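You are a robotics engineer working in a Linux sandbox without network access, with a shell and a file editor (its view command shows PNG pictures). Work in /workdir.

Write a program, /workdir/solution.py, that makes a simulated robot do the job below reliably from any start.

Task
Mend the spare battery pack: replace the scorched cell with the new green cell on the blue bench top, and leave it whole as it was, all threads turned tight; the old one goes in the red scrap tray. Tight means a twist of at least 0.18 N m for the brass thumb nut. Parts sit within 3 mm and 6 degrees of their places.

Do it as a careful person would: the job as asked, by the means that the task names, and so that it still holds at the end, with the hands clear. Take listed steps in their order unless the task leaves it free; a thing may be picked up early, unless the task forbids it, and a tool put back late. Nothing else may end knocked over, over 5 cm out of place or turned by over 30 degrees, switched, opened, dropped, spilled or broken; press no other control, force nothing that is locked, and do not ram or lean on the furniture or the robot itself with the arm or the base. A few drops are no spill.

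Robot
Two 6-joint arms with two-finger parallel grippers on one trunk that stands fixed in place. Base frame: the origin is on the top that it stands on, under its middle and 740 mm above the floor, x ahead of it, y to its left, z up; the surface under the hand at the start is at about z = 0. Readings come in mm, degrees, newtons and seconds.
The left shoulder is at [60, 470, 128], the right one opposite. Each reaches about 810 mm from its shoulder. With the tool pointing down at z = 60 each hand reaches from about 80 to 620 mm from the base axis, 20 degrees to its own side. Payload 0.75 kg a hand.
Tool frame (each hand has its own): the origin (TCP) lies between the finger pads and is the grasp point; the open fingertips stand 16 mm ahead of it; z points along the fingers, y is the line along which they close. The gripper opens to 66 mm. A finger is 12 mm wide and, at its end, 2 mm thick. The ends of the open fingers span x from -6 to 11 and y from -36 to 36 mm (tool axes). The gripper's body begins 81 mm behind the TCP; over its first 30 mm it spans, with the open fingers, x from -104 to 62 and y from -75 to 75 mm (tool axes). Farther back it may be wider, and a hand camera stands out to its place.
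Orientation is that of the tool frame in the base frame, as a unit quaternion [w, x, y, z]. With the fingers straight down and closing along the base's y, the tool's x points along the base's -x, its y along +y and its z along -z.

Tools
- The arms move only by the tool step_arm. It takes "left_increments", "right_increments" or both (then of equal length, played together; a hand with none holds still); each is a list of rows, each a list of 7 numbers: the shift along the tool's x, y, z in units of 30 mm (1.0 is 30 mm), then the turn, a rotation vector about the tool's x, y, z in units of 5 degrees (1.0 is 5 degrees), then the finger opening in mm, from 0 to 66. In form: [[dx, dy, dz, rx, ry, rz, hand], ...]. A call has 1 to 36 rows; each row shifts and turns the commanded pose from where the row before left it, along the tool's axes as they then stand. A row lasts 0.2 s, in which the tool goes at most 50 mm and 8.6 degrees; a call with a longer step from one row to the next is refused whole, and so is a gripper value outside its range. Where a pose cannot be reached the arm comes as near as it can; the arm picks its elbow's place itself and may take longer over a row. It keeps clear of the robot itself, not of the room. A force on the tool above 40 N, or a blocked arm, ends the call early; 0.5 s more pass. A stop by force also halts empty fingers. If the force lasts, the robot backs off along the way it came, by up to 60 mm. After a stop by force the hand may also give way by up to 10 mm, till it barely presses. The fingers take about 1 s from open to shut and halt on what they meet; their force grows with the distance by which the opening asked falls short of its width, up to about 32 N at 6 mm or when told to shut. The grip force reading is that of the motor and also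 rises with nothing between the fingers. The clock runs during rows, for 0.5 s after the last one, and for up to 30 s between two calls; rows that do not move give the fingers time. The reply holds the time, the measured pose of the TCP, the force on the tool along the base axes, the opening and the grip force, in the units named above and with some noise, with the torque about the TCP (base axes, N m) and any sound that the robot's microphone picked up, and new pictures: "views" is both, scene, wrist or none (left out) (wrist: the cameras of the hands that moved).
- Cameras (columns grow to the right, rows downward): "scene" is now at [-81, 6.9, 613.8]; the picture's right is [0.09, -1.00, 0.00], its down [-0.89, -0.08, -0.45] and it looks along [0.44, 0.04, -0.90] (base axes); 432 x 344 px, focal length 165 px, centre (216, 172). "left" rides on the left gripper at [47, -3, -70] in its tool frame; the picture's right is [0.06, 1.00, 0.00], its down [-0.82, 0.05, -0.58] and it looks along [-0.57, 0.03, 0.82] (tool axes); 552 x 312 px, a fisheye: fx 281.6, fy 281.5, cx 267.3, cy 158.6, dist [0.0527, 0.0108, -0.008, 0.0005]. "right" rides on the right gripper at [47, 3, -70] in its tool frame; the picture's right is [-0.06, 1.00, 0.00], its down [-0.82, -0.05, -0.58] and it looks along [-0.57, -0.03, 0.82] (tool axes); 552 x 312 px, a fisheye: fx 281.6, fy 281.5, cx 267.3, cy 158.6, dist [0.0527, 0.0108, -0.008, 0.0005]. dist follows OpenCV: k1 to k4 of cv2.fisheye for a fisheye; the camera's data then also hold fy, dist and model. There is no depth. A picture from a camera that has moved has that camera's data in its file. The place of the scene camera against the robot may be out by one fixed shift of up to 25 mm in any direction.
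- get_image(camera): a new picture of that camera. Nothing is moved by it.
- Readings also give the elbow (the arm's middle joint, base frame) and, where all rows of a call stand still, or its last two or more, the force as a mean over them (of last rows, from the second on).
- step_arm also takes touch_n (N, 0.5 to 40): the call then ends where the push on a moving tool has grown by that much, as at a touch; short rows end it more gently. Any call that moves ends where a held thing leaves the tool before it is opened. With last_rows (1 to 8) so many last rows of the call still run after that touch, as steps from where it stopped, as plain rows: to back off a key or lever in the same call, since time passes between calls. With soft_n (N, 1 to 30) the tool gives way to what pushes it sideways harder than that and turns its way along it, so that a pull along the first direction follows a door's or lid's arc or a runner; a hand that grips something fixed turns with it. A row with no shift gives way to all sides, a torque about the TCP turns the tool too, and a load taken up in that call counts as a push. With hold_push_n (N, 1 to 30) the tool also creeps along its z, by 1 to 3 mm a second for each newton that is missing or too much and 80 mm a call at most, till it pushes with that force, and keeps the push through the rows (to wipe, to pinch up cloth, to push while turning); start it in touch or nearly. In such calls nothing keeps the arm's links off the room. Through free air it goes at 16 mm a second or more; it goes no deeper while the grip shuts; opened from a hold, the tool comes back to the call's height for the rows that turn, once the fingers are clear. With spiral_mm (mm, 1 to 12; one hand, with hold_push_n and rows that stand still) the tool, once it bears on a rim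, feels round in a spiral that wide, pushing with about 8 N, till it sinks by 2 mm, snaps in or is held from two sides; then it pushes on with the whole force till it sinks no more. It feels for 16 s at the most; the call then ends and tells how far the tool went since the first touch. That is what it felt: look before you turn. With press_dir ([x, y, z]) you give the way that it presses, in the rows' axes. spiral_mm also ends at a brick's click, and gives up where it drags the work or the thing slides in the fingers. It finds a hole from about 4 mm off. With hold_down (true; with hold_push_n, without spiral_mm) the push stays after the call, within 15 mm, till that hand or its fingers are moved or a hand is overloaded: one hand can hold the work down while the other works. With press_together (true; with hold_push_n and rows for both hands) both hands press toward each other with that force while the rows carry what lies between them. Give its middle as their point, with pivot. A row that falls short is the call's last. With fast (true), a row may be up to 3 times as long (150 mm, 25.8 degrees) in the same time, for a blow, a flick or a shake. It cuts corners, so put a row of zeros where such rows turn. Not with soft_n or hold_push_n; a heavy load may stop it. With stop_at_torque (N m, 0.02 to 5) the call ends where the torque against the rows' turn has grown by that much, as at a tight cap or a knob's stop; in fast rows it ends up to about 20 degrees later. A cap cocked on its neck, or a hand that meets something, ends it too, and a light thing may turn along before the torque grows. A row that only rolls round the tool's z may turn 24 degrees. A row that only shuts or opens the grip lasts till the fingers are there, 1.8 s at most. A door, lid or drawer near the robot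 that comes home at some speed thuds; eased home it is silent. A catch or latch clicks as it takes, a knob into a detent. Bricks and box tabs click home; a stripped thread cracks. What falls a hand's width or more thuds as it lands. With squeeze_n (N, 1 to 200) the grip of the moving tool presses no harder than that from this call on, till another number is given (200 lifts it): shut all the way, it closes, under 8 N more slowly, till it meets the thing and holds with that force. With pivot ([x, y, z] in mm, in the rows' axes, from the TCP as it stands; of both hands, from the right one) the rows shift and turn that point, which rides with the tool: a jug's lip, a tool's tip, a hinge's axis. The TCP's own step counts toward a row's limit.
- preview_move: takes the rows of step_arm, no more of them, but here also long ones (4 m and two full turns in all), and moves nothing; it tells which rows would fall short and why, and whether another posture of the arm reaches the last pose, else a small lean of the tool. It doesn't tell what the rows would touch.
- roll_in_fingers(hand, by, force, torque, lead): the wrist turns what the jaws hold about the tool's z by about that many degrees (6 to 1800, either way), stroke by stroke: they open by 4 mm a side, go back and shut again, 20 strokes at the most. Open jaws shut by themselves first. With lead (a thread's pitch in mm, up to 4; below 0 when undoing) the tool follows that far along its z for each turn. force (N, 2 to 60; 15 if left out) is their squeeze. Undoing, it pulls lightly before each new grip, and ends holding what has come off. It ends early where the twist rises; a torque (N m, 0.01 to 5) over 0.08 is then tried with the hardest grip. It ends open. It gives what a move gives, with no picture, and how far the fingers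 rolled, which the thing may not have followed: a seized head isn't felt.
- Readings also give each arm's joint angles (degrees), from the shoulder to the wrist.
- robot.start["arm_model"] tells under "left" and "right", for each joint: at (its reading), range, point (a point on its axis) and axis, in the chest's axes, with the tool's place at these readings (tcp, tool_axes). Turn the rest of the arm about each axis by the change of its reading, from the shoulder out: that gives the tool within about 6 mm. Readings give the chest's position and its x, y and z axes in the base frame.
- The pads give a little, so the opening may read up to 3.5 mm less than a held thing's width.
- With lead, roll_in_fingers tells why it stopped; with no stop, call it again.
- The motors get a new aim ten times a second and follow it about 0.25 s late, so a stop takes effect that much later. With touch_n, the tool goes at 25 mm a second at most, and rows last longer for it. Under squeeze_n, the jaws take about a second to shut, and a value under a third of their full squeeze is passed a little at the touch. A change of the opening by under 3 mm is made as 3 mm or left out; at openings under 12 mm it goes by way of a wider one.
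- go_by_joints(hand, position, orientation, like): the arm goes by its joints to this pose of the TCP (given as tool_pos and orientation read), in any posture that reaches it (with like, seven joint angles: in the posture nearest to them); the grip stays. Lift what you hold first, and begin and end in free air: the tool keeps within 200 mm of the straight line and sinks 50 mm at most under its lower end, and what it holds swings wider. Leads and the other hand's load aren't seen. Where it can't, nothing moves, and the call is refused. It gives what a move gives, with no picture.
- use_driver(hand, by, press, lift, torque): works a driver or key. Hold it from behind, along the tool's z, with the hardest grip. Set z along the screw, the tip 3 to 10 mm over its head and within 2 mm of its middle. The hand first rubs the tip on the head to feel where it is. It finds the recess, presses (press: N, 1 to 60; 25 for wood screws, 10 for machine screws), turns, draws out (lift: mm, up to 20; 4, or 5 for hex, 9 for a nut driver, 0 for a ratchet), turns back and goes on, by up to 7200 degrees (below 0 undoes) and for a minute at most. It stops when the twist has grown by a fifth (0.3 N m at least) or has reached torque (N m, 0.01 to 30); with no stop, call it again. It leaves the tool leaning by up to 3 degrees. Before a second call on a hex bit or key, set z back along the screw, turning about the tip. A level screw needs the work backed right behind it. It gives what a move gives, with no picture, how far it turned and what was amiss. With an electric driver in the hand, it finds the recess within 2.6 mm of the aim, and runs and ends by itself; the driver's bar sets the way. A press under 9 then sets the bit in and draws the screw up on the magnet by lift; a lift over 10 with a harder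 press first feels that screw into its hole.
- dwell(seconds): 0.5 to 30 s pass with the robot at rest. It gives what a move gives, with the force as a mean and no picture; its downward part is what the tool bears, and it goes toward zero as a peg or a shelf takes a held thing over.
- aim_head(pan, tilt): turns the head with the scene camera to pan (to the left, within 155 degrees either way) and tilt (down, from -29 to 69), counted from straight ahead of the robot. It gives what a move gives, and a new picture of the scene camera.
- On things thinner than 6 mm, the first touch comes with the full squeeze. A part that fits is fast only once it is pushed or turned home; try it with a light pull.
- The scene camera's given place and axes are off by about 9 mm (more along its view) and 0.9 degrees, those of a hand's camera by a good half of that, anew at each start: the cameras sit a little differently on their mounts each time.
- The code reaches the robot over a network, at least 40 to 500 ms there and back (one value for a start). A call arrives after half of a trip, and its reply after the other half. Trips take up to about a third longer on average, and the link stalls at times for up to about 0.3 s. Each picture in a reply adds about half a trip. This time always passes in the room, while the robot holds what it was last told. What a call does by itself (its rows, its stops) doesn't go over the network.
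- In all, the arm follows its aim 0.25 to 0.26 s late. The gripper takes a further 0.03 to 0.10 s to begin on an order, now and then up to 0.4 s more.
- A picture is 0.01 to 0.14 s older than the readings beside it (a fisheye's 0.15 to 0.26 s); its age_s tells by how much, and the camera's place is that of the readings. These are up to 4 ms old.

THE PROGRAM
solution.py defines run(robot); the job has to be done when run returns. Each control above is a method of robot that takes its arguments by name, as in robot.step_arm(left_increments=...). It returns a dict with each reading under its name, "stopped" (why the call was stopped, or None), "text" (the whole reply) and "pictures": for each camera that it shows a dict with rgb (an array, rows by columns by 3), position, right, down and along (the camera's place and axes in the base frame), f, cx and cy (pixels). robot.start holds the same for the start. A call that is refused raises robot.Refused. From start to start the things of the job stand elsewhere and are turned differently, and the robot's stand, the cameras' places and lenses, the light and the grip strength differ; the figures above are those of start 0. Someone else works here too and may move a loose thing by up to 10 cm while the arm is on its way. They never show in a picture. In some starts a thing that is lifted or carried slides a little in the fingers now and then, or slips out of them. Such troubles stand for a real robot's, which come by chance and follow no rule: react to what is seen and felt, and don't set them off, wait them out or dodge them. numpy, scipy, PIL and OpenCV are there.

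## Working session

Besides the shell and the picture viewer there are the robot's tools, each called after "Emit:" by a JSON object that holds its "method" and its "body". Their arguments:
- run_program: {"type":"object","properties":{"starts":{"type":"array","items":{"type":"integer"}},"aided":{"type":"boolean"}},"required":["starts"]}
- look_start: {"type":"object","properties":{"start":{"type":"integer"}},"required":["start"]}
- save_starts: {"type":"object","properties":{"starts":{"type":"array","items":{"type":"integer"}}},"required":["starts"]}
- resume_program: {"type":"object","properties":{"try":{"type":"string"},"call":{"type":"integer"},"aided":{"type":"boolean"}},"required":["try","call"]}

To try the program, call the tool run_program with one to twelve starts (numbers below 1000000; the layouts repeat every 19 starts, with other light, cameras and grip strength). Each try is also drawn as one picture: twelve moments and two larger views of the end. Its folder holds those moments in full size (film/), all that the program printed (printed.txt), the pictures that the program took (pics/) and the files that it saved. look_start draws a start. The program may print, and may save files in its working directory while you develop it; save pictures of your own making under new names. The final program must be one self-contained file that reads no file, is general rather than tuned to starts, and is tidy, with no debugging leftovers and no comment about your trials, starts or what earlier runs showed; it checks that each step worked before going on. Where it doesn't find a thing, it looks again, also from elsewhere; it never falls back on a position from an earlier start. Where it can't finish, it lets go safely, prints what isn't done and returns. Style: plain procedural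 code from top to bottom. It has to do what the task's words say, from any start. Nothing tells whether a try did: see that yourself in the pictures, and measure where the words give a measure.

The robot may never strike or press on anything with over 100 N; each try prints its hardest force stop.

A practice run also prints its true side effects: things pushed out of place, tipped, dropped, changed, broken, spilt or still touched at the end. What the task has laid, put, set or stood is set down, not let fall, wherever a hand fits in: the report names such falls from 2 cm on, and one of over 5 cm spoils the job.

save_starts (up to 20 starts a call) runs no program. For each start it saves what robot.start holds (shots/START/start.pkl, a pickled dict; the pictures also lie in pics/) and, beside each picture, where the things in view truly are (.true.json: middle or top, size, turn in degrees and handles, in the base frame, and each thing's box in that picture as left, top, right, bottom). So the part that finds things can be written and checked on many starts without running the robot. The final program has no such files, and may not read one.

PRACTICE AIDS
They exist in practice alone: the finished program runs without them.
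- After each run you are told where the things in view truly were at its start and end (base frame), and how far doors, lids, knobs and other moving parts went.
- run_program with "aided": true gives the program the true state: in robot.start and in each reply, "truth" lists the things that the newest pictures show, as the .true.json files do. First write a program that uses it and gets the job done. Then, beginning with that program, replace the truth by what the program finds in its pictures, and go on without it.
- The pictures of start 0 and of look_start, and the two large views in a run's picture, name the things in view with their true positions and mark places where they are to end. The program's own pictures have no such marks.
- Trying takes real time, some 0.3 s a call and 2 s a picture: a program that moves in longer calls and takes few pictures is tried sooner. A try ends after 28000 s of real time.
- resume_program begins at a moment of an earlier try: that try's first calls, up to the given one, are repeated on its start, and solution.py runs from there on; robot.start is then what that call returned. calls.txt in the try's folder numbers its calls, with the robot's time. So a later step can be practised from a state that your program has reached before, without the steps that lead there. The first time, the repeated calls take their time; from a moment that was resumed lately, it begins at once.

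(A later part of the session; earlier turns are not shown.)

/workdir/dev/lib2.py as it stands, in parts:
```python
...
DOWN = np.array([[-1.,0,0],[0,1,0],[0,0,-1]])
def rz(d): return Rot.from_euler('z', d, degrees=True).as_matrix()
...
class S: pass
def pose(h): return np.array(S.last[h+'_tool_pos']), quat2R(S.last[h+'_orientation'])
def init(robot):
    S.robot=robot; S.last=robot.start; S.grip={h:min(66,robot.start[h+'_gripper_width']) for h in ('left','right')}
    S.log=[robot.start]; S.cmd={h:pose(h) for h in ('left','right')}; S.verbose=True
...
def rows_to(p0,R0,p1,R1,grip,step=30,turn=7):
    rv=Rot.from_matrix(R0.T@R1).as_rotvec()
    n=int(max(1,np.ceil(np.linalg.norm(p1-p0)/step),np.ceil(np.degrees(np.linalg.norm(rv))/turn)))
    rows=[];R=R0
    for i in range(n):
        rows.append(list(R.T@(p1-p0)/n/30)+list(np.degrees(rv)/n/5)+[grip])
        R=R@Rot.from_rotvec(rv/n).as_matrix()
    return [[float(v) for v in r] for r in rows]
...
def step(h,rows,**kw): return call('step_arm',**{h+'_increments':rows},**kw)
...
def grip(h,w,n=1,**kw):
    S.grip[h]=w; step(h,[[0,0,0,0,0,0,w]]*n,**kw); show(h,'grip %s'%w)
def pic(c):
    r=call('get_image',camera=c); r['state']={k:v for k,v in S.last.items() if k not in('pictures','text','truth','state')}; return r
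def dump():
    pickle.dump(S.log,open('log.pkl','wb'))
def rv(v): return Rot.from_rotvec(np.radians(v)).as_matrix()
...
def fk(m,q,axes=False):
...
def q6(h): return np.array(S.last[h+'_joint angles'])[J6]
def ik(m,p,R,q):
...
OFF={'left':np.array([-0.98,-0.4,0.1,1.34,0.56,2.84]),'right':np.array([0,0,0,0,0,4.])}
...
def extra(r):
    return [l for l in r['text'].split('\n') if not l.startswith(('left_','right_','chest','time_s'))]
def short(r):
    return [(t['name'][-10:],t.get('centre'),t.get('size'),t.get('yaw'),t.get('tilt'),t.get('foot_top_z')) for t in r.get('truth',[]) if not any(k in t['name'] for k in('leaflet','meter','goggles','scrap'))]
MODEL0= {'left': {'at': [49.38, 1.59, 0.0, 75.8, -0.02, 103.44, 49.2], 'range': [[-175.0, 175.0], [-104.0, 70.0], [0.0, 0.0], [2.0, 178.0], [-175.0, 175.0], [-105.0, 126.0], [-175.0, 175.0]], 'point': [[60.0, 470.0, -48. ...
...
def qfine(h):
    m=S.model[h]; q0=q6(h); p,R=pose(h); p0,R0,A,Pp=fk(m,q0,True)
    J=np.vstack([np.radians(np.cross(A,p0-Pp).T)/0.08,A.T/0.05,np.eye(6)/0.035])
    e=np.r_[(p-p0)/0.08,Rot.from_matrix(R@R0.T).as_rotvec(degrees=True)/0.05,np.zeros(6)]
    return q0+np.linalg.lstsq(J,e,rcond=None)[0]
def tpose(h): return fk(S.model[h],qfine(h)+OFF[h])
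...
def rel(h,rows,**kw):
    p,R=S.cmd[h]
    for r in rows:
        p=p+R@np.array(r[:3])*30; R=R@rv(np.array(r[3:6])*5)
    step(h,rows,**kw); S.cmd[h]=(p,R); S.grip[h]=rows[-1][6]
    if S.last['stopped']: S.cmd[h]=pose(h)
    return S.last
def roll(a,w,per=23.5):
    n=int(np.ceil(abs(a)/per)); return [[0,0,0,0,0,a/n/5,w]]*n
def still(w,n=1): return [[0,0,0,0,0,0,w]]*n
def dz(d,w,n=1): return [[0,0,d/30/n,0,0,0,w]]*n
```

View /workdir/dev/a.png

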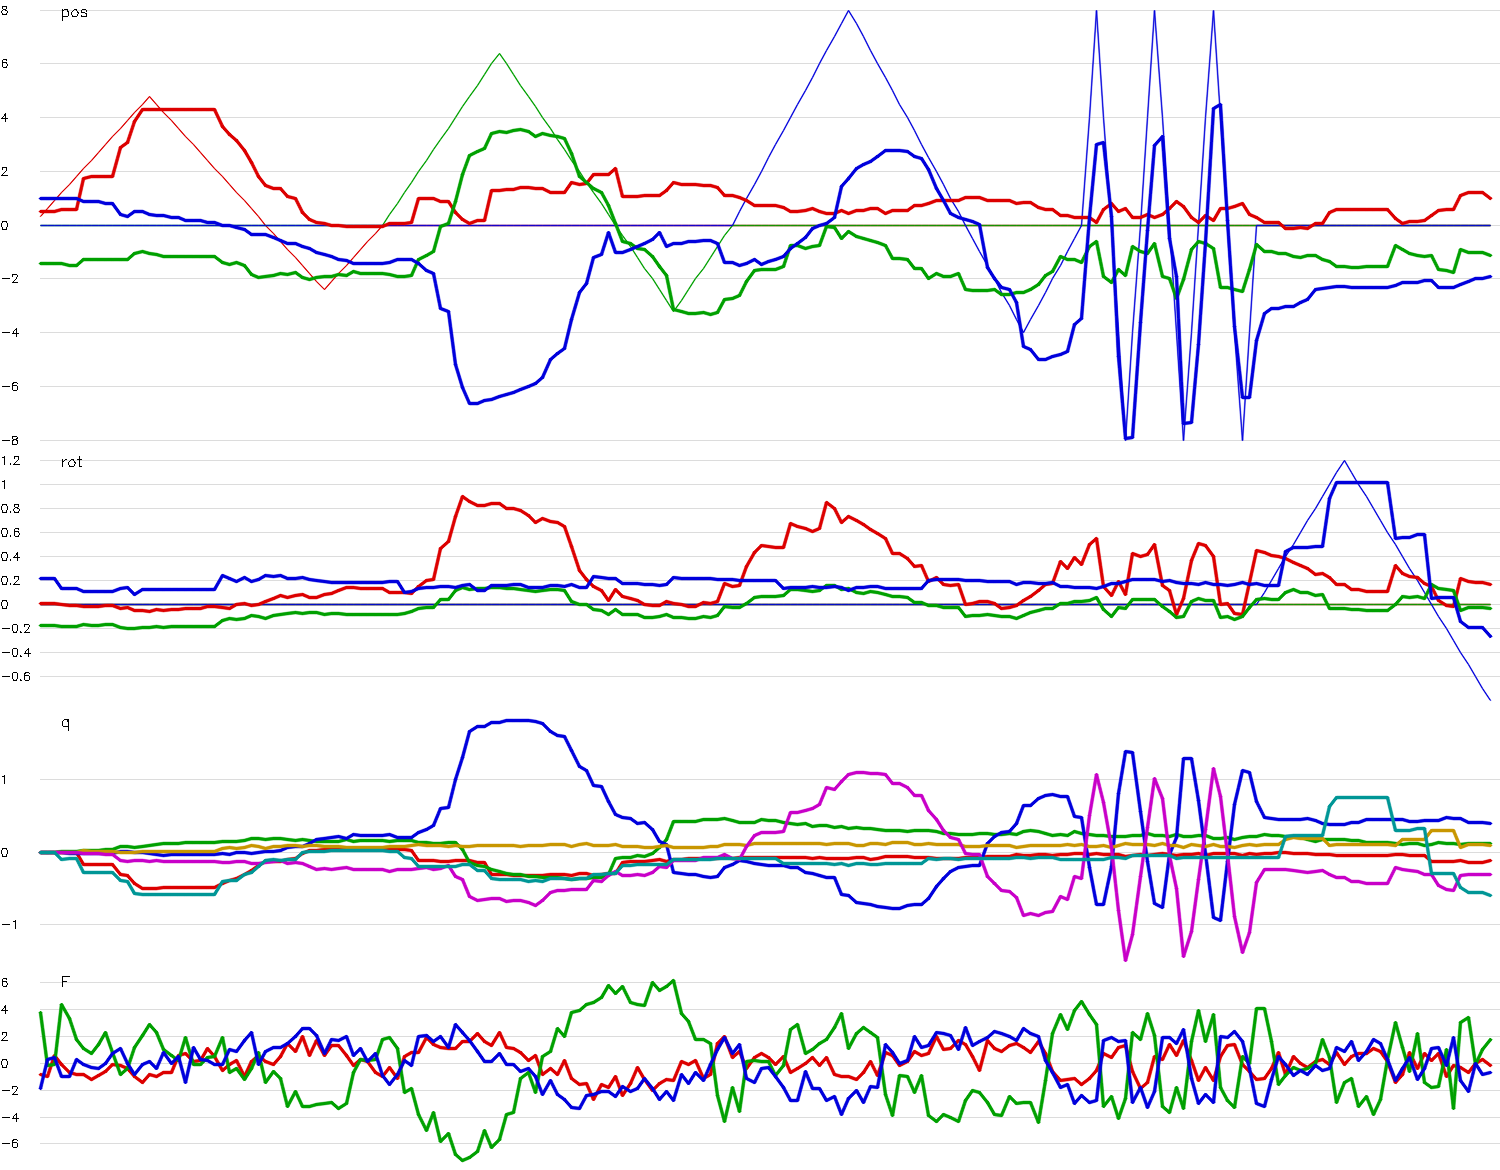

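```bash
cd /workdir; cat > dev/lib3.py <<'E'
def err6(h,p,R):
    pt,Rt=tpose(h); return np.r_[p-pt,Rot.from_matrix(R@Rt.T).as_rotvec(degrees=True)]
def shift(h,d,st=30,tail=0,**kw):
    p0,R0=S.cmd[h]; d=np.r_[d,0,0,0][:6]; p1=p0+d[:3]; R1=rv(d[3:])@R0
    rows=rows_to(p0,R0,p1,R1,S.grip[h],st)+still(S.grip[h],tail)
    S.cmd[h]=(p1,R1)
    while rows:
        step(h,rows[:36],**kw); rows=rows[36:]
        if S.last['stopped']: S.cmd[h]=pose(h); print('STOP',S.last['stopped']); return
def goto(h,p,R,n=1,st=30):
    for i in range(n):
        m=S.model[h]; q=qfine(h); pr,Rr=fk(m,ik(m,np.array(p,float),R,q+OFF[h])-OFF[h]); p1,R1=fk(m,q)
        if np.linalg.norm(pr-p1)>25:
            p0,R0=S.cmd[h]; shift(h,np.r_[pr-p0,Rot.from_matrix(Rr@R0.T).as_rotvec(degrees=True)],st)
        else: shift(h,err6(h,p,R)*(1 if i==0 else 0.7),st)
def glide(h,p,R,z0,dz_=1.5,log=None):
    "descend from z0 above p while steering"
    p=np.array(p,float)
    goto(h,p+[0,0,z0+6],R,2); shift(h,[0,0,-6],2)
    for i in range(30):
        e=err6(h,p,R)
        if log is not None: log.append(e)
        if e[2]>-0.8: break
        q=qfine(h); pt,Rt=tpose(h); lever=-200*Rt[:,2]
        lat=np.r_[e[:2],0]*0.7
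        tilt=np.degrees(np.cross(-lever,lat))/200**2
        d=np.r_[lat[:2],-min(dz_,-e[2]),tilt[:2],0.6*e[5]]
        shift(h,d)
    return e
def tr(name): return [(t['centre'],t['yaw'],t['tilt']) for t in S.robot.preview_move(left_increments=[[0,0,0,0,0,0,S.grip['left']]])['truth'] if name in t['name']]
E
cat > dev/e1.py <<'E'
def run(robot):
    robot.start.update(robot.step_arm(left_increments=[[0,0,0,0,0,0,0]]))
    init(robot); S.model=MODEL0; S.verbose=False
    np.set_printoptions(sign=' ',floatmode='fixed',precision=1)
    h='left'; S.grip[h]=0; m=S.model[h]
    p0,R=tpose(h); print(p0); LOG=[]
    c=p0*[1,1,0]
    for z in (105,120,135): goto(h,c+[0,0,z],R,1,5)
    ax=-R[:,0]; ay=R[:,1]
    def st():
        e=-err6(h,c,R); return np.array([e[:3]@ax,e[:3]@ay,e[2],e[3:]@ax,e[3:]@ay,e[5]])
    for k,(dx,dy,da) in enumerate([(0,0,0),(1,0,0),(-1,0,0),(0,1,0),(0,-1,0),(2,0,0),(-2,0,0),(0,2,0),(0,-2,0),(0,0,1),(0,0,-1),(0,0,0),(3,0,0),(-3,0,0),(0,3,0),(0,-3,0),(0,0,2),(0,0,-2),(0,0,0)]):
        P=c+dx*ax+dy*ay+[0,0,135]; Rk=rz(da)@R; L=[]
        glide(h,P,Rk,10,log=L); LOG.append(L)
        out=[st()]
        for i in range(3):
            shift(h,[0,0,-4],1); out.append(st())
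        print((dx,dy,da),len(L),*out,S.last['left_ft_force'],S.last['left_gripper_width'],tr('base'),tr('spacer'))
        shift(h,[0,0,20],5)
    pickle.dump(LOG,open('glide.pkl','wb'))
E
cat dev/lib2.py dev/lib3.py dev/e1.py > solution.py
```

```text
(no output)
```

Emit:
{"method": "resume_program", "body": {"try": "010_start0", "call": 463, "aided": true}}

```text
start 0: the program ran to its end; ended at 869 s after 438 calls; force stops 0; side effects: bp holder is still touched; picture: runs/014_start0/film.png
truly, at the start (base frame, mm): battery pack base middle [175.0, 52.0, 63.0], turned -95.0 degrees; green cell middle [302.0, -79.0, 22.0], turned -90.0 degrees; battery pack hood middle [175.0, 52.0, 65.0], turned -95.0 degrees; brass thumb nut middle [183.0, 144.0, 124.0], turned -95.0 degrees; brass thumb nut middle [166.0, -39.0, 124.0], turned -95.0 degrees; scrap top [340.0, -205.0, 4.0], turned -90.0 degrees; battery leaflet middle [499.0, 217.0, 133.0], turned -82.0 degrees; red scrap tray middle [340.0, -205.0, 16.0], turned -90.0 degrees; bench meter range knob middle [474.0, 529.0, 50.0], turned to 0.0 degrees (shut 0.0, open 180.0)
truly, at the end (base frame, mm): battery pack base middle [172.0, 54.0, 63.0], turned -97.0 degrees; green cell middle [179.0, 114.0, 49.0], turned -97.0 degrees; green cell middle [174.0, 74.0, 49.0], turned -97.0 degrees; green cell middle [302.0, -79.0, 22.0], turned -90.0 degrees; green cell middle [165.0, -6.0, 49.0], turned -97.0 degrees; yellow cell spacer middle [172.0, 55.0, 129.0], turned -97.0 degrees; contact board middle [192.0, 288.0, 11.0], turned -97.0 degrees; battery pack hood middle [320.0, 121.0, 51.0], turned -96.0 degrees; brass thumb nut middle [299.0, 328.0, 8.0], turned -2.0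 degrees; brass thumb nut middle [302.0, 388.0, 8.0], turned 104.0 degrees; scorched cell middle [170.0, 34.0, 49.0], turned -97.0 degrees; scrap top [340.0, -205.0, 4.0], turned -90.0 degrees; red scrap tray middle [340.0, -205.0, 16.0], turned -90.0 degrees; battery leaflet middle [499.0, 217.0, 133.0], turned -82.0 degrees; safety goggles middle [610.0, -370.0, 37.0], turned -115.0 degrees
truly, parts that move: bench meter range knob turns from 0 (shut) to 180 (open) degrees: 0 at the start, 0 to 0 on the way, 0 at the end
0   0.4  -1.0   1.1] [  0.5   0.5 130.9   0.4  -1.0   1.1] [  0.7   0.8 129.1   0.5  -1.2   1.1] [-0.5, 1.0, 5.8] 43.3 [([172.0, 54.0, 63.0], -97.0, 0)] [([174.0, 53.0, 122.0], -96.0, 2)]
(0, 0, -1) 14 [  0.9   0.9 135.2   0.0  -0.5  -1.0] [  0.3   0.7 133.1   0.0  -0.4  -1.1] [  0.2   0.6 130.5   0.1  -0.5  -1.1] [ -0.2   0.7 127.6   0.1  -0.5  -1.1] [0.3, -0.5, 4.2] 43.3 [([172.0, 54.0, 63.0], -97.0, 0)] [([174.0, 53.0, 121.0], -98.0, 3)]
(0, 0, 0) 17 [  0.1   0.5 135.3   0.0  -0.8   0.2] [  0.7   0.3 133.5   0.0  -1.0   0.1] [  0.9   0.6 130.8   0.0  -1.1  -0.1] [  0.8   0.7 130.8   0.1  -1.3  -0.1] [-1.0, 1.7, 15.3] 43.3 [([172.0, 54.0, 63.0], -97.0, 0)] [([174.0, 52.0, 124.0], -97.0, 1)]
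(3, 0, 0) 12 [  2.0   0.1 134.7  -0.2   0.3  -0.0] [  4.2   1.7 133.8   0.0  -0.3  -0.1] [  4.1   2.1 131.4   0.0  -0.3  -0.1] [  4.1   2.1 131.3   0.2  -0.7  -0.0] [-0.5, 3.0, 18.3] 43.3 [([172.0, 54.0, 63.0], -97.0, 0)] [([175.0, 49.0, 125.0], -97.0, 0)]
(-3, 0, 0) 16 [ -2.7   1.1 135.5   0.8  -0.7   0.2] [ -2.2   1.3 133.0   0.9  -0.9   0.2] [ -1.7   1.5 131.3   0.8  -1.0   0.1] [ -1.3   1.1 125.8   0.8  -1.0  -0.3] [0.1, 0.4, 4.9] 43.3 [([172.0, 54.0, 63.0], -97.0, 0)] [([174.0, 55.0, 119.0], -98.0, 4)]
(0, 3, 0) 17 [  0.5   2.9 134.7  -0.3  -0.9   0.2] [ -0.1   2.9 132.0  -0.4  -0.8  -0.1] [  0.0   3.1 131.3  -0.2  -1.2  -0.1] [  0.0   3.1 131.2  -0.1  -1.5  -0.2] [-0.1, 1.4, 17.5] 43.3 [([172.0, 54.0, 63.0], -97.0, 0)] [([176.0, 53.0, 125.0], -98.0, 0)]
(0, -3, 0) 13 [  0.2  -2.0 135.5   0.2   0.1   0.0] [ -0.2  -1.9 132.1   0.2   0.0   0.1] [ -0.4  -1.6 128.1   0.3  -0.1   0.2] [ -0.1  -1.5 124.6   0.3  -0.1   0.1] [0.7, -0.4, 2.6] 43.3 [([172.0, 54.0, 63.0], -97.0, 0)] [([172.0, 54.0, 118.0], -97.0, 1)]
(0, 0, 2) 15 [  0.2   0.8 135.7   0.4  -0.5   2.1] [  0.3   0.8 133.1   0.5  -0.6   2.1] [  1.2   1.0 130.9   0.5  -1.1   2.1] [  1.1   1.1 130.6   0.6  -1.2   2.1] [0.2, -0.7, 13.9] 43.3 [([172.0, 54.0, 63.0], -97.0, 0)] [([174.0, 52.0, 124.0], -95.0, 1)]
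(0, 0, -2) 13 [ -0.0   0.4 135.6  -0.1  -0.5  -1.9] [ -1.1   1.0 130.2   0.1  -0.4  -1.5] [ -1.3   1.1 127.3   0.2  -0.6  -1.4] [ -0.8   1.4 125.8   0.4  -0.8  -1.6] [0.2, -1.1, 5.0] 43.3 [([172.0, 54.0, 63.0], -97.0, 0)] [([174.0, 54.0, 119.0], -99.0, 4)]
(0, 0, 0) 13 [ -0.4   0.3 134.9  -0.2  -0.4  -0.1] [ -0.6   0.0 131.6  -0.1  -0.5  -0.1] [ -0.0   0.3 130.8  -0.1  -0.7  -0.0] [  0.2   0.4 126.3   0.0  -0.8  -0.0] [-0.2, -0.6, 1.5] 43.3 [([172.0, 54.0, 63.0], -97.0, 0)] [([173.0, 53.0, 119.0], -97.0, 4)]
```

```bash
cd /workdir; cat runs/014_start0/printed.txt | sed 's/  */ /g'
```

```text
[ 174.2 53.5 89.7]
(0, 0, 0) 18 [ -0.4 0.3 135.2 -0.0 -0.9 0.0] [ 0.7 0.8 131.8 0.1 -1.1 0.1] [ 0.8 1.1 127.7 -0.0 -0.9 0.1] [ 1.0 1.3 123.9 0.1 -1.1 0.1] [0.7, -0.6, 0.7] 43.3 [] []
(1, 0, 0) 16 [ 1.6 0.9 135.6 0.3 -0.9 0.1] [ 0.6 0.3 131.7 0.2 -0.8 0.0] [ 0.7 0.3 129.3 0.3 -1.0 -0.0] [ 1.1 0.3 125.0 0.3 -1.0 -0.0] [0.5, -0.4, 2.2] 43.3 [([173.0, 53.0, 63.0], -96.0, 0)] [([173.0, 52.0, 118.0], -96.0, 4)]
(-1, 0, 0) 16 [ -0.2 -0.0 134.5 0.0 -0.8 0.1] [ -0.4 -0.2 132.8 0.0 -0.9 0.1] [ -0.3 -0.1 130.4 0.1 -1.0 0.1] [ -0.3 -0.2 126.3 0.2 -1.3 0.1] [0.6, -5.0, 2.0] 43.3 [([173.0, 53.0, 63.0], -96.0, 0)] [([173.0, 54.0, 119.0], -96.0, 4)]
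(0, 1, 0) 15 [ -0.7 1.5 134.8 -0.4 -0.7 0.2] [ -0.8 1.6 132.2 -0.3 -0.8 0.2] [ -0.4 1.0 129.4 -0.3 -0.9 0.6] [ -0.3 0.8 125.8 -0.3 -1.0 0.6] [-1.2, -1.5, 4.5] 43.3 [([172.0, 54.0, 63.0], -97.0, 0)] [([174.0, 54.0, 119.0], -96.0, 4)]
(0, -1, 0) 15 [ 0.7 -0.2 135.5 -0.2 -0.6 -0.0] [ -0.2 -0.4 131.8 -0.2 -0.5 -0.1] [ 0.1 -0.4 129.0 -0.1 -0.7 -0.0] [ 0.1 -0.2 126.1 -0.1 -0.8 0.0] [0.1, -1.2, 0.8] 43.3 [([172.0, 54.0, 63.0], -97.0, 0)] [([173.0, 53.0, 119.0], -97.0, 4)]
(2, 0, 0) 16 [ 1.6 0.9 135.2 -0.1 -0.7 0.2] [ 1.7 1.2 133.3 -0.1 -0.8 0.2] [ 1.6 0.8 130.8 -0.2 -0.8 0.0] [ 1.5 0.8 130.8 0.1 -1.4 0.0] [-1.5, 4.5, 17.8] 43.3 [([172.0, 54.0, 63.0], -97.0, 0)] [([174.0, 52.0, 124.0], -97.0, 0)]
(-2, 0, 0) 13 [ -2.0 0.1 133.3 0.1 -0.0 0.0] [ -1.4 0.3 131.9 0.2 -0.3 0.0] [ -1.1 -0.1 130.4 0.2 -0.4 -0.1] [ -1.2 -0.1 125.7 0.2 -0.4 0.0] [-0.8, -1.7, 1.3] 43.3 [([172.0, 54.0, 63.0], -97.0, 0)] [([173.0, 55.0, 119.0], -97.0, 1)]
(0, 2, 0) 16 [ 0.3 2.9 135.3 -0.0 -0.9 0.1] [ 0.3 3.0 132.3 0.1 -1.1 0.1] [ 0.5 3.1 131.8 0.1 -1.2 0.2] [ 0.5 3.2 131.8 0.3 -1.7 0.2] [0.8, 1.2, 16.3] 43.3 [([172.0, 54.0, 63.0], -97.0, 0)] [([176.0, 53.0, 125.0], -97.0, 0)]
(0, -2, 0) 12 [ 0.3 -2.0 135.6 -0.4 -0.1 -0.1] [ 0.8 -2.0 132.1 -0.5 0.0 -0.0] [ 0.5 -1.8 127.9 -0.4 -0.0 0.1] [ 0.5 -1.7 124.8 -0.4 -0.1 0.1] [0.7, -0.6, 1.1] 43.3 [([172.0, 54.0, 63.0], -97.0, 0)] [([171.0, 53.0, 118.0], -97.0, 1)]
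(0, 0, 1) 15 [ -0.3 0.2 134.5 0.3 -0.6 1.1] [ 0.8 0.8 134.0 0.4 -1.0 1.1] [ 0.5 0.5 130.9 0.4 -1.0 1.1] [ 0.7 0.8 129.1 0.5 -1.2 1.1] [-0.5, 1.0, 5.8] 43.3 [([172.0, 54.0, 63.0], -97.0, 0)] [([174.0, 53.0, 122.0], -96.0, 2)]
(0, 0, -1) 14 [ 0.9 0.9 135.2 0.0 -0.5 -1.0] [ 0.3 0.7 133.1 0.0 -0.4 -1.1] [ 0.2 0.6 130.5 0.1 -0.5 -1.1] [ -0.2 0.7 127.6 0.1 -0.5 -1.1] [0.3, -0.5, 4.2] 43.3 [([172.0, 54.0, 63.0], -97.0, 0)] [([174.0, 53.0, 121.0], -98.0, 3)]
(0, 0, 0) 17 [ 0.1 0.5 135.3 0.0 -0.8 0.2] [ 0.7 0.3 133.5 0.0 -1.0 0.1] [ 0.9 0.6 130.8 0.0 -1.1 -0.1] [ 0.8 0.7 130.8 0.1 -1.3 -0.1] [-1.0, 1.7, 15.3] 43.3 [([172.0, 54.0, 63.0], -97.0, 0)] [([174.0, 52.0, 124.0], -97.0, 1)]
(3, 0, 0) 12 [ 2.0 0.1 134.7 -0.2 0.3 -0.0] [ 4.2 1.7 133.8 0.0 -0.3 -0.1] [ 4.1 2.1 131.4 0.0 -0.3 -0.1] [ 4.1 2.1 131.3 0.2 -0.7 -0.0] [-0.5, 3.0, 18.3] 43.3 [([172.0, 54.0, 63.0], -97.0, 0)] [([175.0, 49.0, 125.0], -97.0, 0)]
(-3, 0, 0) 16 [ -2.7 1.1 135.5 0.8 -0.7 0.2] [ -2.2 1.3 133.0 0.9 -0.9 0.2] [ -1.7 1.5 131.3 0.8 -1.0 0.1] [ -1.3 1.1 125.8 0.8 -1.0 -0.3] [0.1, 0.4, 4.9] 43.3 [([172.0, 54.0, 63.0], -97.0, 0)] [([174.0, 55.0, 119.0], -98.0, 4)]
(0, 3, 0) 17 [ 0.5 2.9 134.7 -0.3 -0.9 0.2] [ -0.1 2.9 132.0 -0.4 -0.8 -0.1] [ 0.0 3.1 131.3 -0.2 -1.2 -0.1] [ 0.0 3.1 131.2 -0.1 -1.5 -0.2] [-0.1, 1.4, 17.5] 43.3 [([172.0, 54.0, 63.0], -97.0, 0)] [([176.0, 53.0, 125.0], -98.0, 0)]
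(0, -3, 0) 13 [ 0.2 -2.0 135.5 0.2 0.1 0.0] [ -0.2 -1.9 132.1 0.2 0.0 0.1] [ -0.4 -1.6 128.1 0.3 -0.1 0.2] [ -0.1 -1.5 124.6 0.3 -0.1 0.1] [0.7, -0.4, 2.6] 43.3 [([172.0, 54.0, 63.0], -97.0, 0)] [([172.0, 54.0, 118.0], -97.0, 1)]
(0, 0, 2) 15 [ 0.2 0.8 135.7 0.4 -0.5 2.1] [ 0.3 0.8 133.1 0.5 -0.6 2.1] [ 1.2 1.0 130.9 0.5 -1.1 2.1] [ 1.1 1.1 130.6 0.6 -1.2 2.1] [0.2, -0.7, 13.9] 43.3 [([172.0, 54.0, 63.0], -97.0, 0)] [([174.0, 52.0, 124.0], -95.0, 1)]
(0, 0, -2) 13 [ -0.0 0.4 135.6 -0.1 -0.5 -1.9] [ -1.1 1.0 130.2 0.1 -0.4 -1.5] [ -1.3 1.1 127.3 0.2 -0.6 -1.4] [ -0.8 1.4 125.8 0.4 -0.8 -1.6] [0.2, -1.1, 5.0] 43.3 [([172.0, 54.0, 63.0], -97.0, 0)] [([174.0, 54.0, 119.0], -99.0, 4)]
(0, 0, 0) 13 [ -0.4 0.3 134.9 -0.2 -0.4 -0.1] [ -0.6 0.0 131.6 -0.1 -0.5 -0.1] [ -0.0 0.3 130.8 -0.1 -0.7 -0.0] [ 0.2 0.4 126.3 0.0 -0.8 -0.0] [-0.2, -0.6, 1.5] 43.3 [([172.0, 54.0, 63.0], -97.0, 0)] [([173.0, 53.0, 119.0], -97.0, 4)]
```

```bash
cd /workdir; cut -c1-200 runs/009_start0/printed.txt | head -60; sed -n '/def run/,$p' runs/009_start0/solution.py; head -70 runs/009_start0/calls.txt | tr '\n' ';'
```

```text
2 held l t 92.3 p [183.3 140.8 140.9] rot [   0.3    1.4 -125.7] F [-2.1, 5.0, 5.3] T [-0.09, 0.0, -0.05] w 25.2 24.7 
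3 lift l t 93.1 p [183.3 140.9 141. ] rot [   0.5    1.4 -125.5] F [-1.0, 4.5, -0.2] T [-0.07, 0.02, 0.0] w 25.2 24.7 
4 lift l t 93.9 p [183.2 141.  142.1] rot [   0.4    1.5 -125.3] F [-0.1, 3.7, -2.3] T [-0.08, 0.0, 0.04] w 25.2 25.1 
5 lift l t 94.7 p [182.4 139.  145.1] rot [   0.6    1.4 -125.5] F [-0.7, 1.7, -3.1] T [-0.1, -0.03, -0.03] w 25.2 24.8 
[(' thumb nut', [182.0, 142.0, 163.0], [26.0, 26.0, 16.0], -63.0, 1, [155.0, 172.0]), (' thumb nut', [166.0, -39.0, 124.0], [26.0, 26.0, 16.0], -95.0, 0, [116.0, 132.0])]
9 goP [300. 330. 180.] err [-2.46 -2.68  0.01] [-0.36  0.51  0.3 ] it 1 F [3.9, -1.4, 1.0] 
14 goP [300. 330.  30.] err [ 0.64 -0.39 -0.52] [-0.21  0.16  0.12] it 5 F [-2.9, 1.1, 0.0] 
19 goP [300.  330.   18.5] err [-1.62 -0.13 -0.12] [ 0.01  0.41 -0.35] it 5 F [4.7, -2.3, 6.8] 
21 grip 40 l t 110.1 p [293.7 326.4  16.4] rot [ -0.5   0.9 -65.3] F [-1.4, -1.9, 11.2] T [0.12, -0.22, 0.01] w 39.2 0.1 
23 goP [300. 330. 190.] err [ -2.14   4.19 -11.78] [1.08 1.87 0.55] it 1 F [0.3, 0.0, -2.8] 
24 goP [183. 144. 170.] err [-1.26 -0.21  2.53] [ 0.2  -0.44 -0.25] it 1 F [-1.5, 3.7, -1.2] 
26 goP [166. -39. 190.] err [1.31 1.66 3.1 ] [ 0.04 -0.55  0.01] it 1 F [-1.7, 8.5, -2.9] 
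29 goP [166. -39. 160.] err [-0.5  -0.1   0.05] [-0.26  0.12 -0.02] it 2 F [1.9, -11.0, 2.2] 
34 goP [166. -39. 136.] err [-0.24  0.87 -2.52] [ 0.47 -0.03 -0.1 ] it 5 F [0.1, 1.8, -3.1] 
36 stroke l t 132.7 p [161.9 -42.2 134.2] rot [ -0.9   0.6 126.1] F [-0.1, 1.8, -1.2] T [-0.11, 0.0, 0.02] w 36.3 0.0 
37 stroke l t 140.2 p [161.6 -42.9 136.3] rot [ -0.7   0.9 125.7] F [0.6, -6.2, 0.6] T [0.09, -0.05, 0.03] w 35.9 0.1 
38 stroke l t 147.6 p [161.4 -42.3 140.2] rot [ -0.7   1.1 125.7] F [-0.8, 4.9, -2.5] T [-0.14, -0.06, -0.01] w 36.6 0.0 
39 stroke l t 155.4 p [161.4 -41.7 140.6] rot [ -0.8   0.9 125.9] F [-0.4, 1.4, -1.1] T [0.01, -0.06, -0.01] w 35.9 0.0 
40 stroke l t 162.8 p [160.9 -42.8 143.5] rot [ -0.5   1.2 125.9] F [-0.8, 4.8, -2.7] T [-0.12, 0.0, 0.01] w 36.3 0.0 
41 stroke l t 170.2 p [161.5 -42.7 144.4] rot [ -0.5   1.3 126. ] F [-1.0, 2.4, -0.7] T [-0.05, 0.01, 0.0] w 35.5 0.0 
42 stroke l t 177.7 p [161.2 -42.1 144.3] rot [ -0.7   1.1 125.9] F [-0.5, 0.8, -1.3] T [0.03, 0.07, 0.0] w 35.9 0.1 
44 held l t 180.7 p [161.4 -42.4 144.5] rot [   1.3    0.4 -134.6] F [0.5, -4.2, 1.0] T [0.17, 0.01, -0.03] w 24.4 24.3 
45 lift l t 181.4 p [161.4 -42.3 144.5] rot [   1.3    0.4 -134.5] F [-0.3, 0.6, -3.3] T [-0.14, -0.04, 0.02] w 24.4 24.4 
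46 lift l t 182.2 p [161.3 -42.2 146. ] rot [   1.3    0.4 -134.5] F [-0.6, 1.3, -3.4] T [-0.23, -0.05, 0.03] w 24.4 24.3 
47 lift l t 183.0 p [161.  -40.8 148.1] rot [   1.     0.6 -134.5] F [-1.1, 3.7, -2.6] T [-0.14, -0.02, 0.01] w 24.4 24.6 
[(' thumb nut', [299.0, 328.0, 8.0], [26.0, 26.0, 16.0], -2.0, 0, [0.0, 16.0]), (' thumb nut', [163.0, -36.0, 167.0], [26.0, 26.0, 16.0], 34.0, 1, [159.0, 175.0])]
51 goP [300. 390. 180.] err [-3.54 -1.66  0.68] [-1.25 -0.23  0.31] it 1 F [4.5, -0.7, 1.2] 
56 goP [300. 390.  30.] err [-1.48  0.44 -0.55] [ 0.12  0.11 -0.12] it 5 F [1.1, 0.9, 0.8] 
61 goP [300.  390.   18.5] err [ 0.51 -0.15  0.81] [-0.2  -0.35  0.25] it 5 F [-1.7, -0.3, 0.7] 
63 grip 40 l t 200.2 p [302.8 387.6  18.2] rot [  1.3   0.  -64.5] F [0.1, 0.0, 0.9] T [0.07, 0.12, -0.01] w 40.3 0.0 
65 goP [300. 390. 190.] err [ 1.07  2.05 -5.41] [0.19 0.49 0.22] it 1 F [-0.8, 0.0, -2.4] 
66 grip 66 l t 203.3 p [303.8 391.6 184.5] rot [  0.8   1.2 -63.8] F [-0.4, -0.2, -3.4] T [-0.14, -0.09, 0.03] w 65.9 0.0 
71 goP [175.  52. 180.] err [0.74 1.2  3.6 ] [-0.39  0.05 -0.22] it 5 F [-1.5, 5.9, -2.0] 
77 goP [175.  52. 135.] err [-0.64 -0.6  -1.14] [-0.11 -0.07 -0.08] it 5 F [2.8, -5.8, 1.0] 
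83 goP [175.  52. 105.] err [-1.15 -0.77 -1.14] [ 0.01 -0.11  0.43] it 5 F [1.4, -4.9, -1.1] 
85 shut l t 220.1 p [171.4  48.2 101.6] rot [  1.4   0.3 -99.1] F [0.6, -4.2, 0.2] T [0.07, -0.1, -0.06] w 54.8 32.2 
88 goP [175.  52. 110.] err [-0.35 -0.34 -2.61] [0.14 0.22 0.02] it 2 F [1.6, -7.0, -2.8] 
[(' pack base', [173.0, 53.0, 63.0], [240.0, 92.0, 126.0], -96.0, 0, [0.0, 126.0]), ('green cell', [302.0, -79.0, 22.0], [32.0, 32.0, 70.0], -90.0, 90, [5.0, 39.0]), (' pack hood', [174.0, 53.0, 68.0]
91 goP [175.  52. 120.] err [0.61 0.43 0.36] [-0.01 -0.25 -0.13] it 2 F [0.2, -1.9, -4.9] 
[(' pack base', [173.0, 53.0, 63.0], [240.0, 92.0, 126.0], -96.0, 0, [0.0, 126.0]), ('green cell', [302.0, -79.0, 22.0], [32.0, 32.0, 70.0], -90.0, 90, [5.0, 39.0]), (' pack hood', [175.0, 54.0, 82.0]
94 goP [175.  52. 150.] err [0.3  0.04 0.97] [0.04 0.09 0.27] it 2 F [0.1, -0.7, -4.9] 
[(' pack base', [173.0, 53.0, 63.0], [240.0, 92.0, 126.0], -96.0, 0, [0.0, 126.0]), ('green cell', [302.0, -79.0, 22.0], [32.0, 32.0, 70.0], -90.0, 90, [5.0, 39.0]), (' pack hood', [175.0, 54.0, 112.0
97 goP [175.  52. 190.] err [0.44 0.64 2.55] [ 0.04 -0.19  0.42] it 2 F [0.5, -1.0, -4.9] 
[(' pack base', [173.0, 53.0, 63.0], [240.0, 92.0, 126.0], -96.0, 0, [0.0, 126.0]), ('green cell', [302.0, -79.0, 22.0], [32.0, 32.0, 70.0], -90.0, 90, [5.0, 39.0]), (' pack hood', [176.0, 54.0, 154.0
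100 goP [175.  52. 240.] err [0.04 0.58 2.76] [ 0.02 -0.15 -0.07] it 2 F [-1.7, 5.9, -5.8] 
[(' pack base', [173.0, 53.0, 63.0], [240.0, 92.0, 126.0], -96.0, 0, [0.0, 126.0]), ('green cell', [302.0, -79.0, 22.0], [32.0, 32.0, 70.0], -90.0, 90, [5.0, 39.0]), ('ell spacer', [174.0, 53.0, 83.0]
103 goP [320. 120. 240.] err [-1.19  3.96 -1.84] [-0.27  0.13  0.26] it 1 F [-2.7, 4.7, -4.4] 
108 goP [320. 120. 105.] err [-0.63 -0.47  0.28] [-0.17 -0.29  0.05] it 5 F [0.3, -0.8, -2.7] 
110 goP [320. 120.  91.] err [1.43 1.09 0.63] [-0.15 -0.03  0.15] it 2 F [1.1, -1.2, -0.1] 
111 grip 66 l t 241.3 p [320.5 117.7  88.9] rot [  1.2   0.7 -98.8] F [-0.9, 0.6, 0.7] T [0.02, 0.04, 0.01] w 65.5 0.0 
112 goP [320. 120. 200.] err [ 1.03 -0.43 -5.36] [0.71 0.48 0.06] it 1 F [0.5, -0.1, -2.9] 
113 goP [175. 112. 200.] err [ 3.59 -2.58  2.92] [-0.11 -0.41  0.29] it 1 F [2.5, -7.3, 1.9] 
[(' pack base', [173.0, 53.0, 63.0], [240.0, 92.0, 126.0], -96.0, 0, [0.0, 126.0]), ('green cell', [302.0, -79.0, 22.0], [32.0, 32.0, 70.0], -90.0, 90, [5.0, 39.0]), ('ell spacer', [174.0, 53.0, 83.0]
115 goP [125.  52. 200.] err [-3.19  3.58  2.02] [-0.34 -0.06 -0.11] it 1 F [-1.0, 5.1, -1.7] 
[(' pack base', [173.0, 53.0, 63.0], [240.0, 92.0, 126.0], -96.0, 0, [0.0, 126.0]), ('green cell', [180.0, 112.0, 49.0], [32.0, 32.0, 70.0], -96.0, 0, [14.0, 84.0]), ('green cell', [176.0, 73.0, 49.0]
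117 goP [175.  52. 160.] err [ 2.16 -1.14  3.23] [-0.41 -0.16  0.08] it 1 F [0.1, 0.0, 2.1] 
[(' pack base', [173.0, 53.0, 63.0], [240.0, 92.0, 126.0], -96.0, 0, [0.0, 126.0]), ('green cell', [302.0, -79.0, 22.0], [32.0, 32.0, 70.0], -90.0, 90, [5.0, 39.0]), ('ell spacer', [174.0, 53.0, 83.0]
119 goP [145.  82. 160.] err [-1.12 -1.53 -3.23] [0.58 0.16 0.08] it 1 F [1.7, -6.3, 1.5] 
[(' pack base', [173.0, 53.0, 63.0], [240.0, 92.0, 126.0], -96.0, 0, [0.0, 126.0]), ('green cell', [180.0, 112.0, 49.0], [32.0, 32.0, 70.0], -96.0, 0, [14.0, 84.0]), ('green cell', [176.0, 73.0, 49.0]
def run(robot):
    robot.start.update(robot.step_arm(left_increments=[[0,0,0,0,0,0,36]]))
    init(robot); S.model=MODEL0
    h='left'; S.grip[h]=36
    def park_nut(dst):
        rel(h,still(0),squeeze_n=25); rel(h,roll(-100,0)); show(h,'held')
        for i in range(3): rel(h,dz(-3,0)); show(h,'lift')
        rel(h,dz(-30,0,2)); pic(h); print(short(S.log[-1])[3:])
        rel(h,roll(-100,0))
        R=rz(-60)@DOWN
        goP(h,np.r_[dst,180],R,n=1); goP(h,np.r_[dst,30],R); goP(h,np.r_[dst,18.5],R,step_=5); pic(h); grip(h,40); pic(h); goP(h,np.r_[dst,190],R,n=1)
    park_nut([300,330])
    n1=np.array([166,-39,0.])
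    R=rz(-60)@DOWN
    goP(h,[183,144,170],R,n=1); pic(h)
    goP(h,n1+[0,0,190],R,n=1)
    rel(h,roll(q6(h)[5]+155,40)); R=rz(yaw_now(h))@DOWN
    goP(h,n1+[0,0,160],R)
    goP(h,n1+[0,0,136],R,step_=10); pic(h)
    for i in range(7):
        rel(h,still(0)+roll(-315,0)+dz(-0.85,0)+still(36)+roll(315,36),squeeze_n=25); show(h,'stroke')
    park_nut([300,390])
    R=rz(-95)@DOWN; c=np.array([175,52,0.])
    grip(h,66)
    goP(h,c+[0,0,180],R); pic(h)
    goP(h,c+[0,0,135],R); pic(h)
    goP(h,c+[0,0,105],R,step_=10); pic(h)
    rel(h,still(0),squeeze_n=200); show(h,'shut'); pic(h)
    for z in (110,120,150,190,240):
        goP(h,c+[0,0,z],R,n=2,step_=10); pic('right'); print(short(S.log[-1]))
    pic(h)
    d=np.array([320,120,0.])
    goP(h,d+[0,0,240],R,n=1); goP(h,d+[0,0,105],R); goP(h,d+[0,0,91],R,step_=4,n=2); grip(h,66); goP(h,d+[0,0,200],R,n=1)
    for yaw,p in ((-95,c+[0,60,200]),(-5,c+[-50,0,200]),(-95,c+[0,0,160]),(-50,c+[-30,30,160])):
        goP(h,p,rz(yaw)@DOWN,n=1); print(short(pic(h)))
    dump()
1 2.6 s step_arm;2 5.2 s step_arm;3 6.4 s step_arm;4 8.3 s step_arm;5 9.3 s step_arm;6 10.1 s step_arm;7 11.0 s step_arm;8 11.8 s step_arm;9 13.2 s step_arm;10 14.0 s step_arm;11 14.7 s step_arm;12 14.8 s get_image;13 16.0 s step_arm;14 17.2 s step_arm;15 18.4 s step_arm;16 19.6 s step_arm;17 20.8 s step_arm;18 21.9 s step_arm;19 23.1 s step_arm;20 24.3 s step_arm;21 25.4 s step_arm;22 25.5 s get_image;23 32.4 s step_arm;24 36.5 s step_arm;25 40.3 s step_arm;26 40.4 s get_image;27 44.6 s step_arm;28 48.4 s step_arm;29 48.5 s get_image;30 52.7 s step_arm;31 56.5 s step_arm;32 56.6 s get_image;33 60.8 s step_arm;34 64.6 s step_arm;35 64.6 s get_image;36 68.9 s step_arm;37 72.6 s step_arm;38 72.7 s get_image;39 76.9 s step_arm;40 80.7 s step_arm;41 80.8 s get_image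;42 85.0 s step_arm;43 88.8 s step_arm;44 89.6 s step_arm;45 90.8 s step_arm;46 92.3 s step_arm;47 93.1 s step_arm;48 93.9 s step_arm;49 94.7 s step_arm;50 95.7 s step_arm;51 95.7 s get_image;52 97.3 s step_arm;53 99.5 s step_arm;54 101.4 s step_arm;55 102.2 s step_arm;56 102.9 s step_arm;57 103.7 s step_arm;58 104.5 s step_arm;59 105.7 s step_arm;60 106.5 s step_arm;61 107.5 s step_arm;62 108.2 s step_arm;63 109.0 s step_arm;64 109.1 s get_image;65 110.1 s step_arm;66 110.2 s get_image;67 112.0 s step_arm;68 114.3 s step_arm;69 114.4 s get_image;70 116.4 s step_arm;
```

```bash
cd /workdir; cat > dev/e1.py <<'E'
def run(robot):
    robot.start.update(robot.step_arm(left_increments=[[0,0,0,0,0,0,0]]))
    init(robot); S.model=MODEL0; S.verbose=False
    np.set_printoptions(sign=' ',floatmode='fixed',precision=1)
    h='left'; S.grip[h]=0; m=S.model[h]
    p0,R=tpose(h); print(p0,q6(h)); pic(h); print(short(S.log[-1]))
    c=np.array([183,144,0.]); R=rz(np.degrees(np.arctan2(-R[1,0],-R[0,0])))@DOWN
    def st():
        e=-err6(h,c,R); return e[:5]
    for k,(dx,dy) in enumerate([(0,0),(2,0),(-2,0),(0,2),(0,-2),(3.5,0),(0,-3.5),(0,0)]):
        P=c+[dx,dy,148]; L=[]
        glide(h,P,R,4,log=L)
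        out=[st()]
        for i in range(3):
            shift(h,[0,0,-4],1); out.append(st())
        print((dx,dy),len(L),*out,S.last['left_ft_force'],S.last['left_gripper_width'],tr('base'),tr('nut'))
        if k<7: shift(h,[0,0,20],5)
    pic(h)
    def rep(tag): print(tag,len(S.log)-1,tpose(h)[0],q6(h)[5],S.last['left_ft_force'],S.last['left_torque'],S.last['left_gripper_width'],S.last['stopped'],tr('base'),tr('nut'),extra(S.last)[:3])
    rel(h,still(36)+roll(q6(h)[5]-160,36)); rep('back')
    for i in range(6):
        rel(h,still(0)+roll(315,0),squeeze_n=25,stop_at_torque=0.2); rep('turn')
        if S.last['stopped']: break
        rel(h,still(36)+roll(-315,36)+dz(0.85,36)); 
    pic(h); dump()
E
cat dev/lib2.py dev/lib3.py dev/e1.py > solution.py
```

```text
(no output)
```

Emit:
{"method": "resume_program", "body": {"try": "009_start0", "call": 51, "aided": true}}

```text
start 0: the program ran to its end; ended at 221 s after 146 calls; force stops 0; side effects: bp base is still touched; picture: runs/015_start0/film.png
truly, at the start (base frame, mm): battery pack base middle [175.0, 52.0, 63.0], turned -95.0 degrees; green cell middle [302.0, -79.0, 22.0], turned -90.0 degrees; battery pack hood middle [175.0, 52.0, 65.0], turned -95.0 degrees; brass thumb nut middle [183.0, 144.0, 124.0], turned -95.0 degrees; brass thumb nut middle [166.0, -39.0, 124.0], turned -95.0 degrees; scrap top [340.0, -205.0, 4.0], turned -90.0 degrees; battery leaflet middle [499.0, 217.0, 133.0], turned -82.0 degrees; red scrap tray middle [340.0, -205.0, 16.0], turned -90.0 degrees; bench meter range knob middle [474.0, 529.0, 50.0], turned to 0.0 degrees (shut 0.0, open 180.0)
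truly, at the end (base frame, mm): battery pack base middle [173.0, 55.0, 63.0], turned -94.0 degrees; green cell middle [302.0, -79.0, 22.0], turned -90.0 degrees; battery pack hood middle [173.0, 55.0, 65.0], turned -94.0 degrees; brass thumb nut middle [196.0, 163.0, 129.0], turned 91.0 degrees; brass thumb nut middle [166.0, -36.0, 124.0], turned -94.0 degrees; scrap top [340.0, -205.0, 4.0], turned -90.0 degrees; red scrap tray middle [340.0, -205.0, 16.0], turned -90.0 degrees; battery leaflet middle [499.0, 217.0, 133.0], turned -82.0 degrees; safety goggles middle [610.0, -370.0, 37.0], turned -115.0 degrees
truly, parts that move: bench meter range knob turns from 0 (shut) to 180 (open) degrees: 0 at the start, 0 to 0 on the way, 0 at the end
17.2] 25.2 [([174.0, 54.0, 63.0], -95.0, 0)] [([185.0, 142.0, 134.0], -62.0, 3), ([166.0, -37.0, 124.0], -95.0, 0)]
(-2, 0) 9 [ -2.8   0.7 146.4  -0.1  -0.1] [ -2.1   0.2 144.6  -0.3  -0.1] [ -1.9   1.2 141.9  -0.3  -0.1] [ -1.9   1.5 140.8  -0.3  -0.1] [-2.5, 6.4, 16.0] 25.2 [([174.0, 54.0, 63.0], -95.0, 0)] [([182.0, 146.0, 130.0], -57.0, 0), ([166.0, -38.0, 124.0], -95.0, 0)]
(0, 2) 12 [  0.3   2.6 147.2  -0.4  -0.4] [  0.7   2.4 145.4  -0.4  -0.4] [  0.8   1.8 144.7  -0.8  -0.6] [  1.2   1.4 143.2  -1.0  -0.7] [-1.8, 2.5, 16.6] 25.2 [([173.0, 55.0, 63.0], -94.0, 0)] [([185.0, 146.0, 134.0], -55.0, 2), ([166.0, -36.0, 124.0], -94.0, 0)]
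(0, -2) 7 [  0.2  -1.7 148.3   0.1   0.3] [  0.1  -1.8 145.7   0.1   0.3] [  0.2  -1.5 143.1   0.0   0.2] [ -0.8  -3.8 141.6  -0.6   0.1] [0.0, -0.6, 12.8] 24.4 [([173.0, 55.0, 63.0], -94.0, 0)] [([183.0, 141.0, 134.0], -49.0, 13), ([166.0, -36.0, 124.0], -94.0, 0)]
(3.5, 0) 7 [  3.0   1.3 148.7  -0.2   0.1] [  3.7  -0.5 147.6  -0.9  -0.1] [  3.4   0.1 143.7  -0.8  -0.1] [  3.6  -0.4 142.6  -1.1  -0.3] [0.8, -0.9, 7.0] 24.4 [([173.0, 55.0, 63.0], -94.0, 0)] [([187.0, 144.0, 135.0], -49.0, 13), ([166.0, -36.0, 124.0], -94.0, 0)]
(0, -3.5) 11 [  0.2  -3.7 147.0  -0.2  -0.2] [  0.2  -3.6 144.4  -0.1  -0.2] [  0.3  -4.5 141.7  -0.4  -0.2] [  0.0  -5.7 140.6  -1.0  -0.3] [-0.6, -1.9, 12.7] 24.4 [([173.0, 55.0, 63.0], -94.0, 0)] [([184.0, 139.0, 133.0], -47.0, 20), ([166.0, -36.0, 124.0], -94.0, 0)]
(0, 0) 11 [ -1.5   0.4 148.7  -1.0   0.1] [  0.1  -1.4 144.7  -1.1   0.1] [  0.1  -1.6 141.9  -1.3   0.0] [ -0.1  -2.8 141.4  -1.9  -0.0] [-0.3, -3.6, 12.7] 24.4 [([173.0, 55.0, 63.0], -94.0, 0)] [([184.0, 142.0, 134.0], -47.0, 19), ([166.0, -36.0, 124.0], -94.0, 0)]
back 123 [ 183.0  143.8  135.0] 159.8 [0.2, -2.4, 1.7] [0.17, 0.06, -0.01] 35.5 None [([173.0, 55.0, 63.0], -94.0, 0)] [([197.0, 163.0, 129.0], 99.0, 91), ([166.0, -36.0, 124.0], -94.0, 0)] ["left joints allow a turn about the tool's z of: [330.0, -10.0]", 'head pan, tilt: [5.0, 63.6]']
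turn 124 [ 175.1  140.8  135.0] 95.8 [0.0, -0.1, 0.5] [0.06, -0.05, -0.03] 0.0 stopped in row 4 (left hand): the held thing left the tool; the commanded pose is now the measured one [([173.0, 55.0, 63.0], -94.0, 0)] [([196.0, 163.0, 129.0], 91.0, 90), ([166.0, -36.0, 124.0], -94.0, 0)] ["left joints allow a turn about the tool's z of: [270.0, -80.0]", 'head pan, tilt: [5.0, 63.6]', 'stopped in row 4 (left hand): the held thing left the tool; the commanded pose is now the measured one']
```

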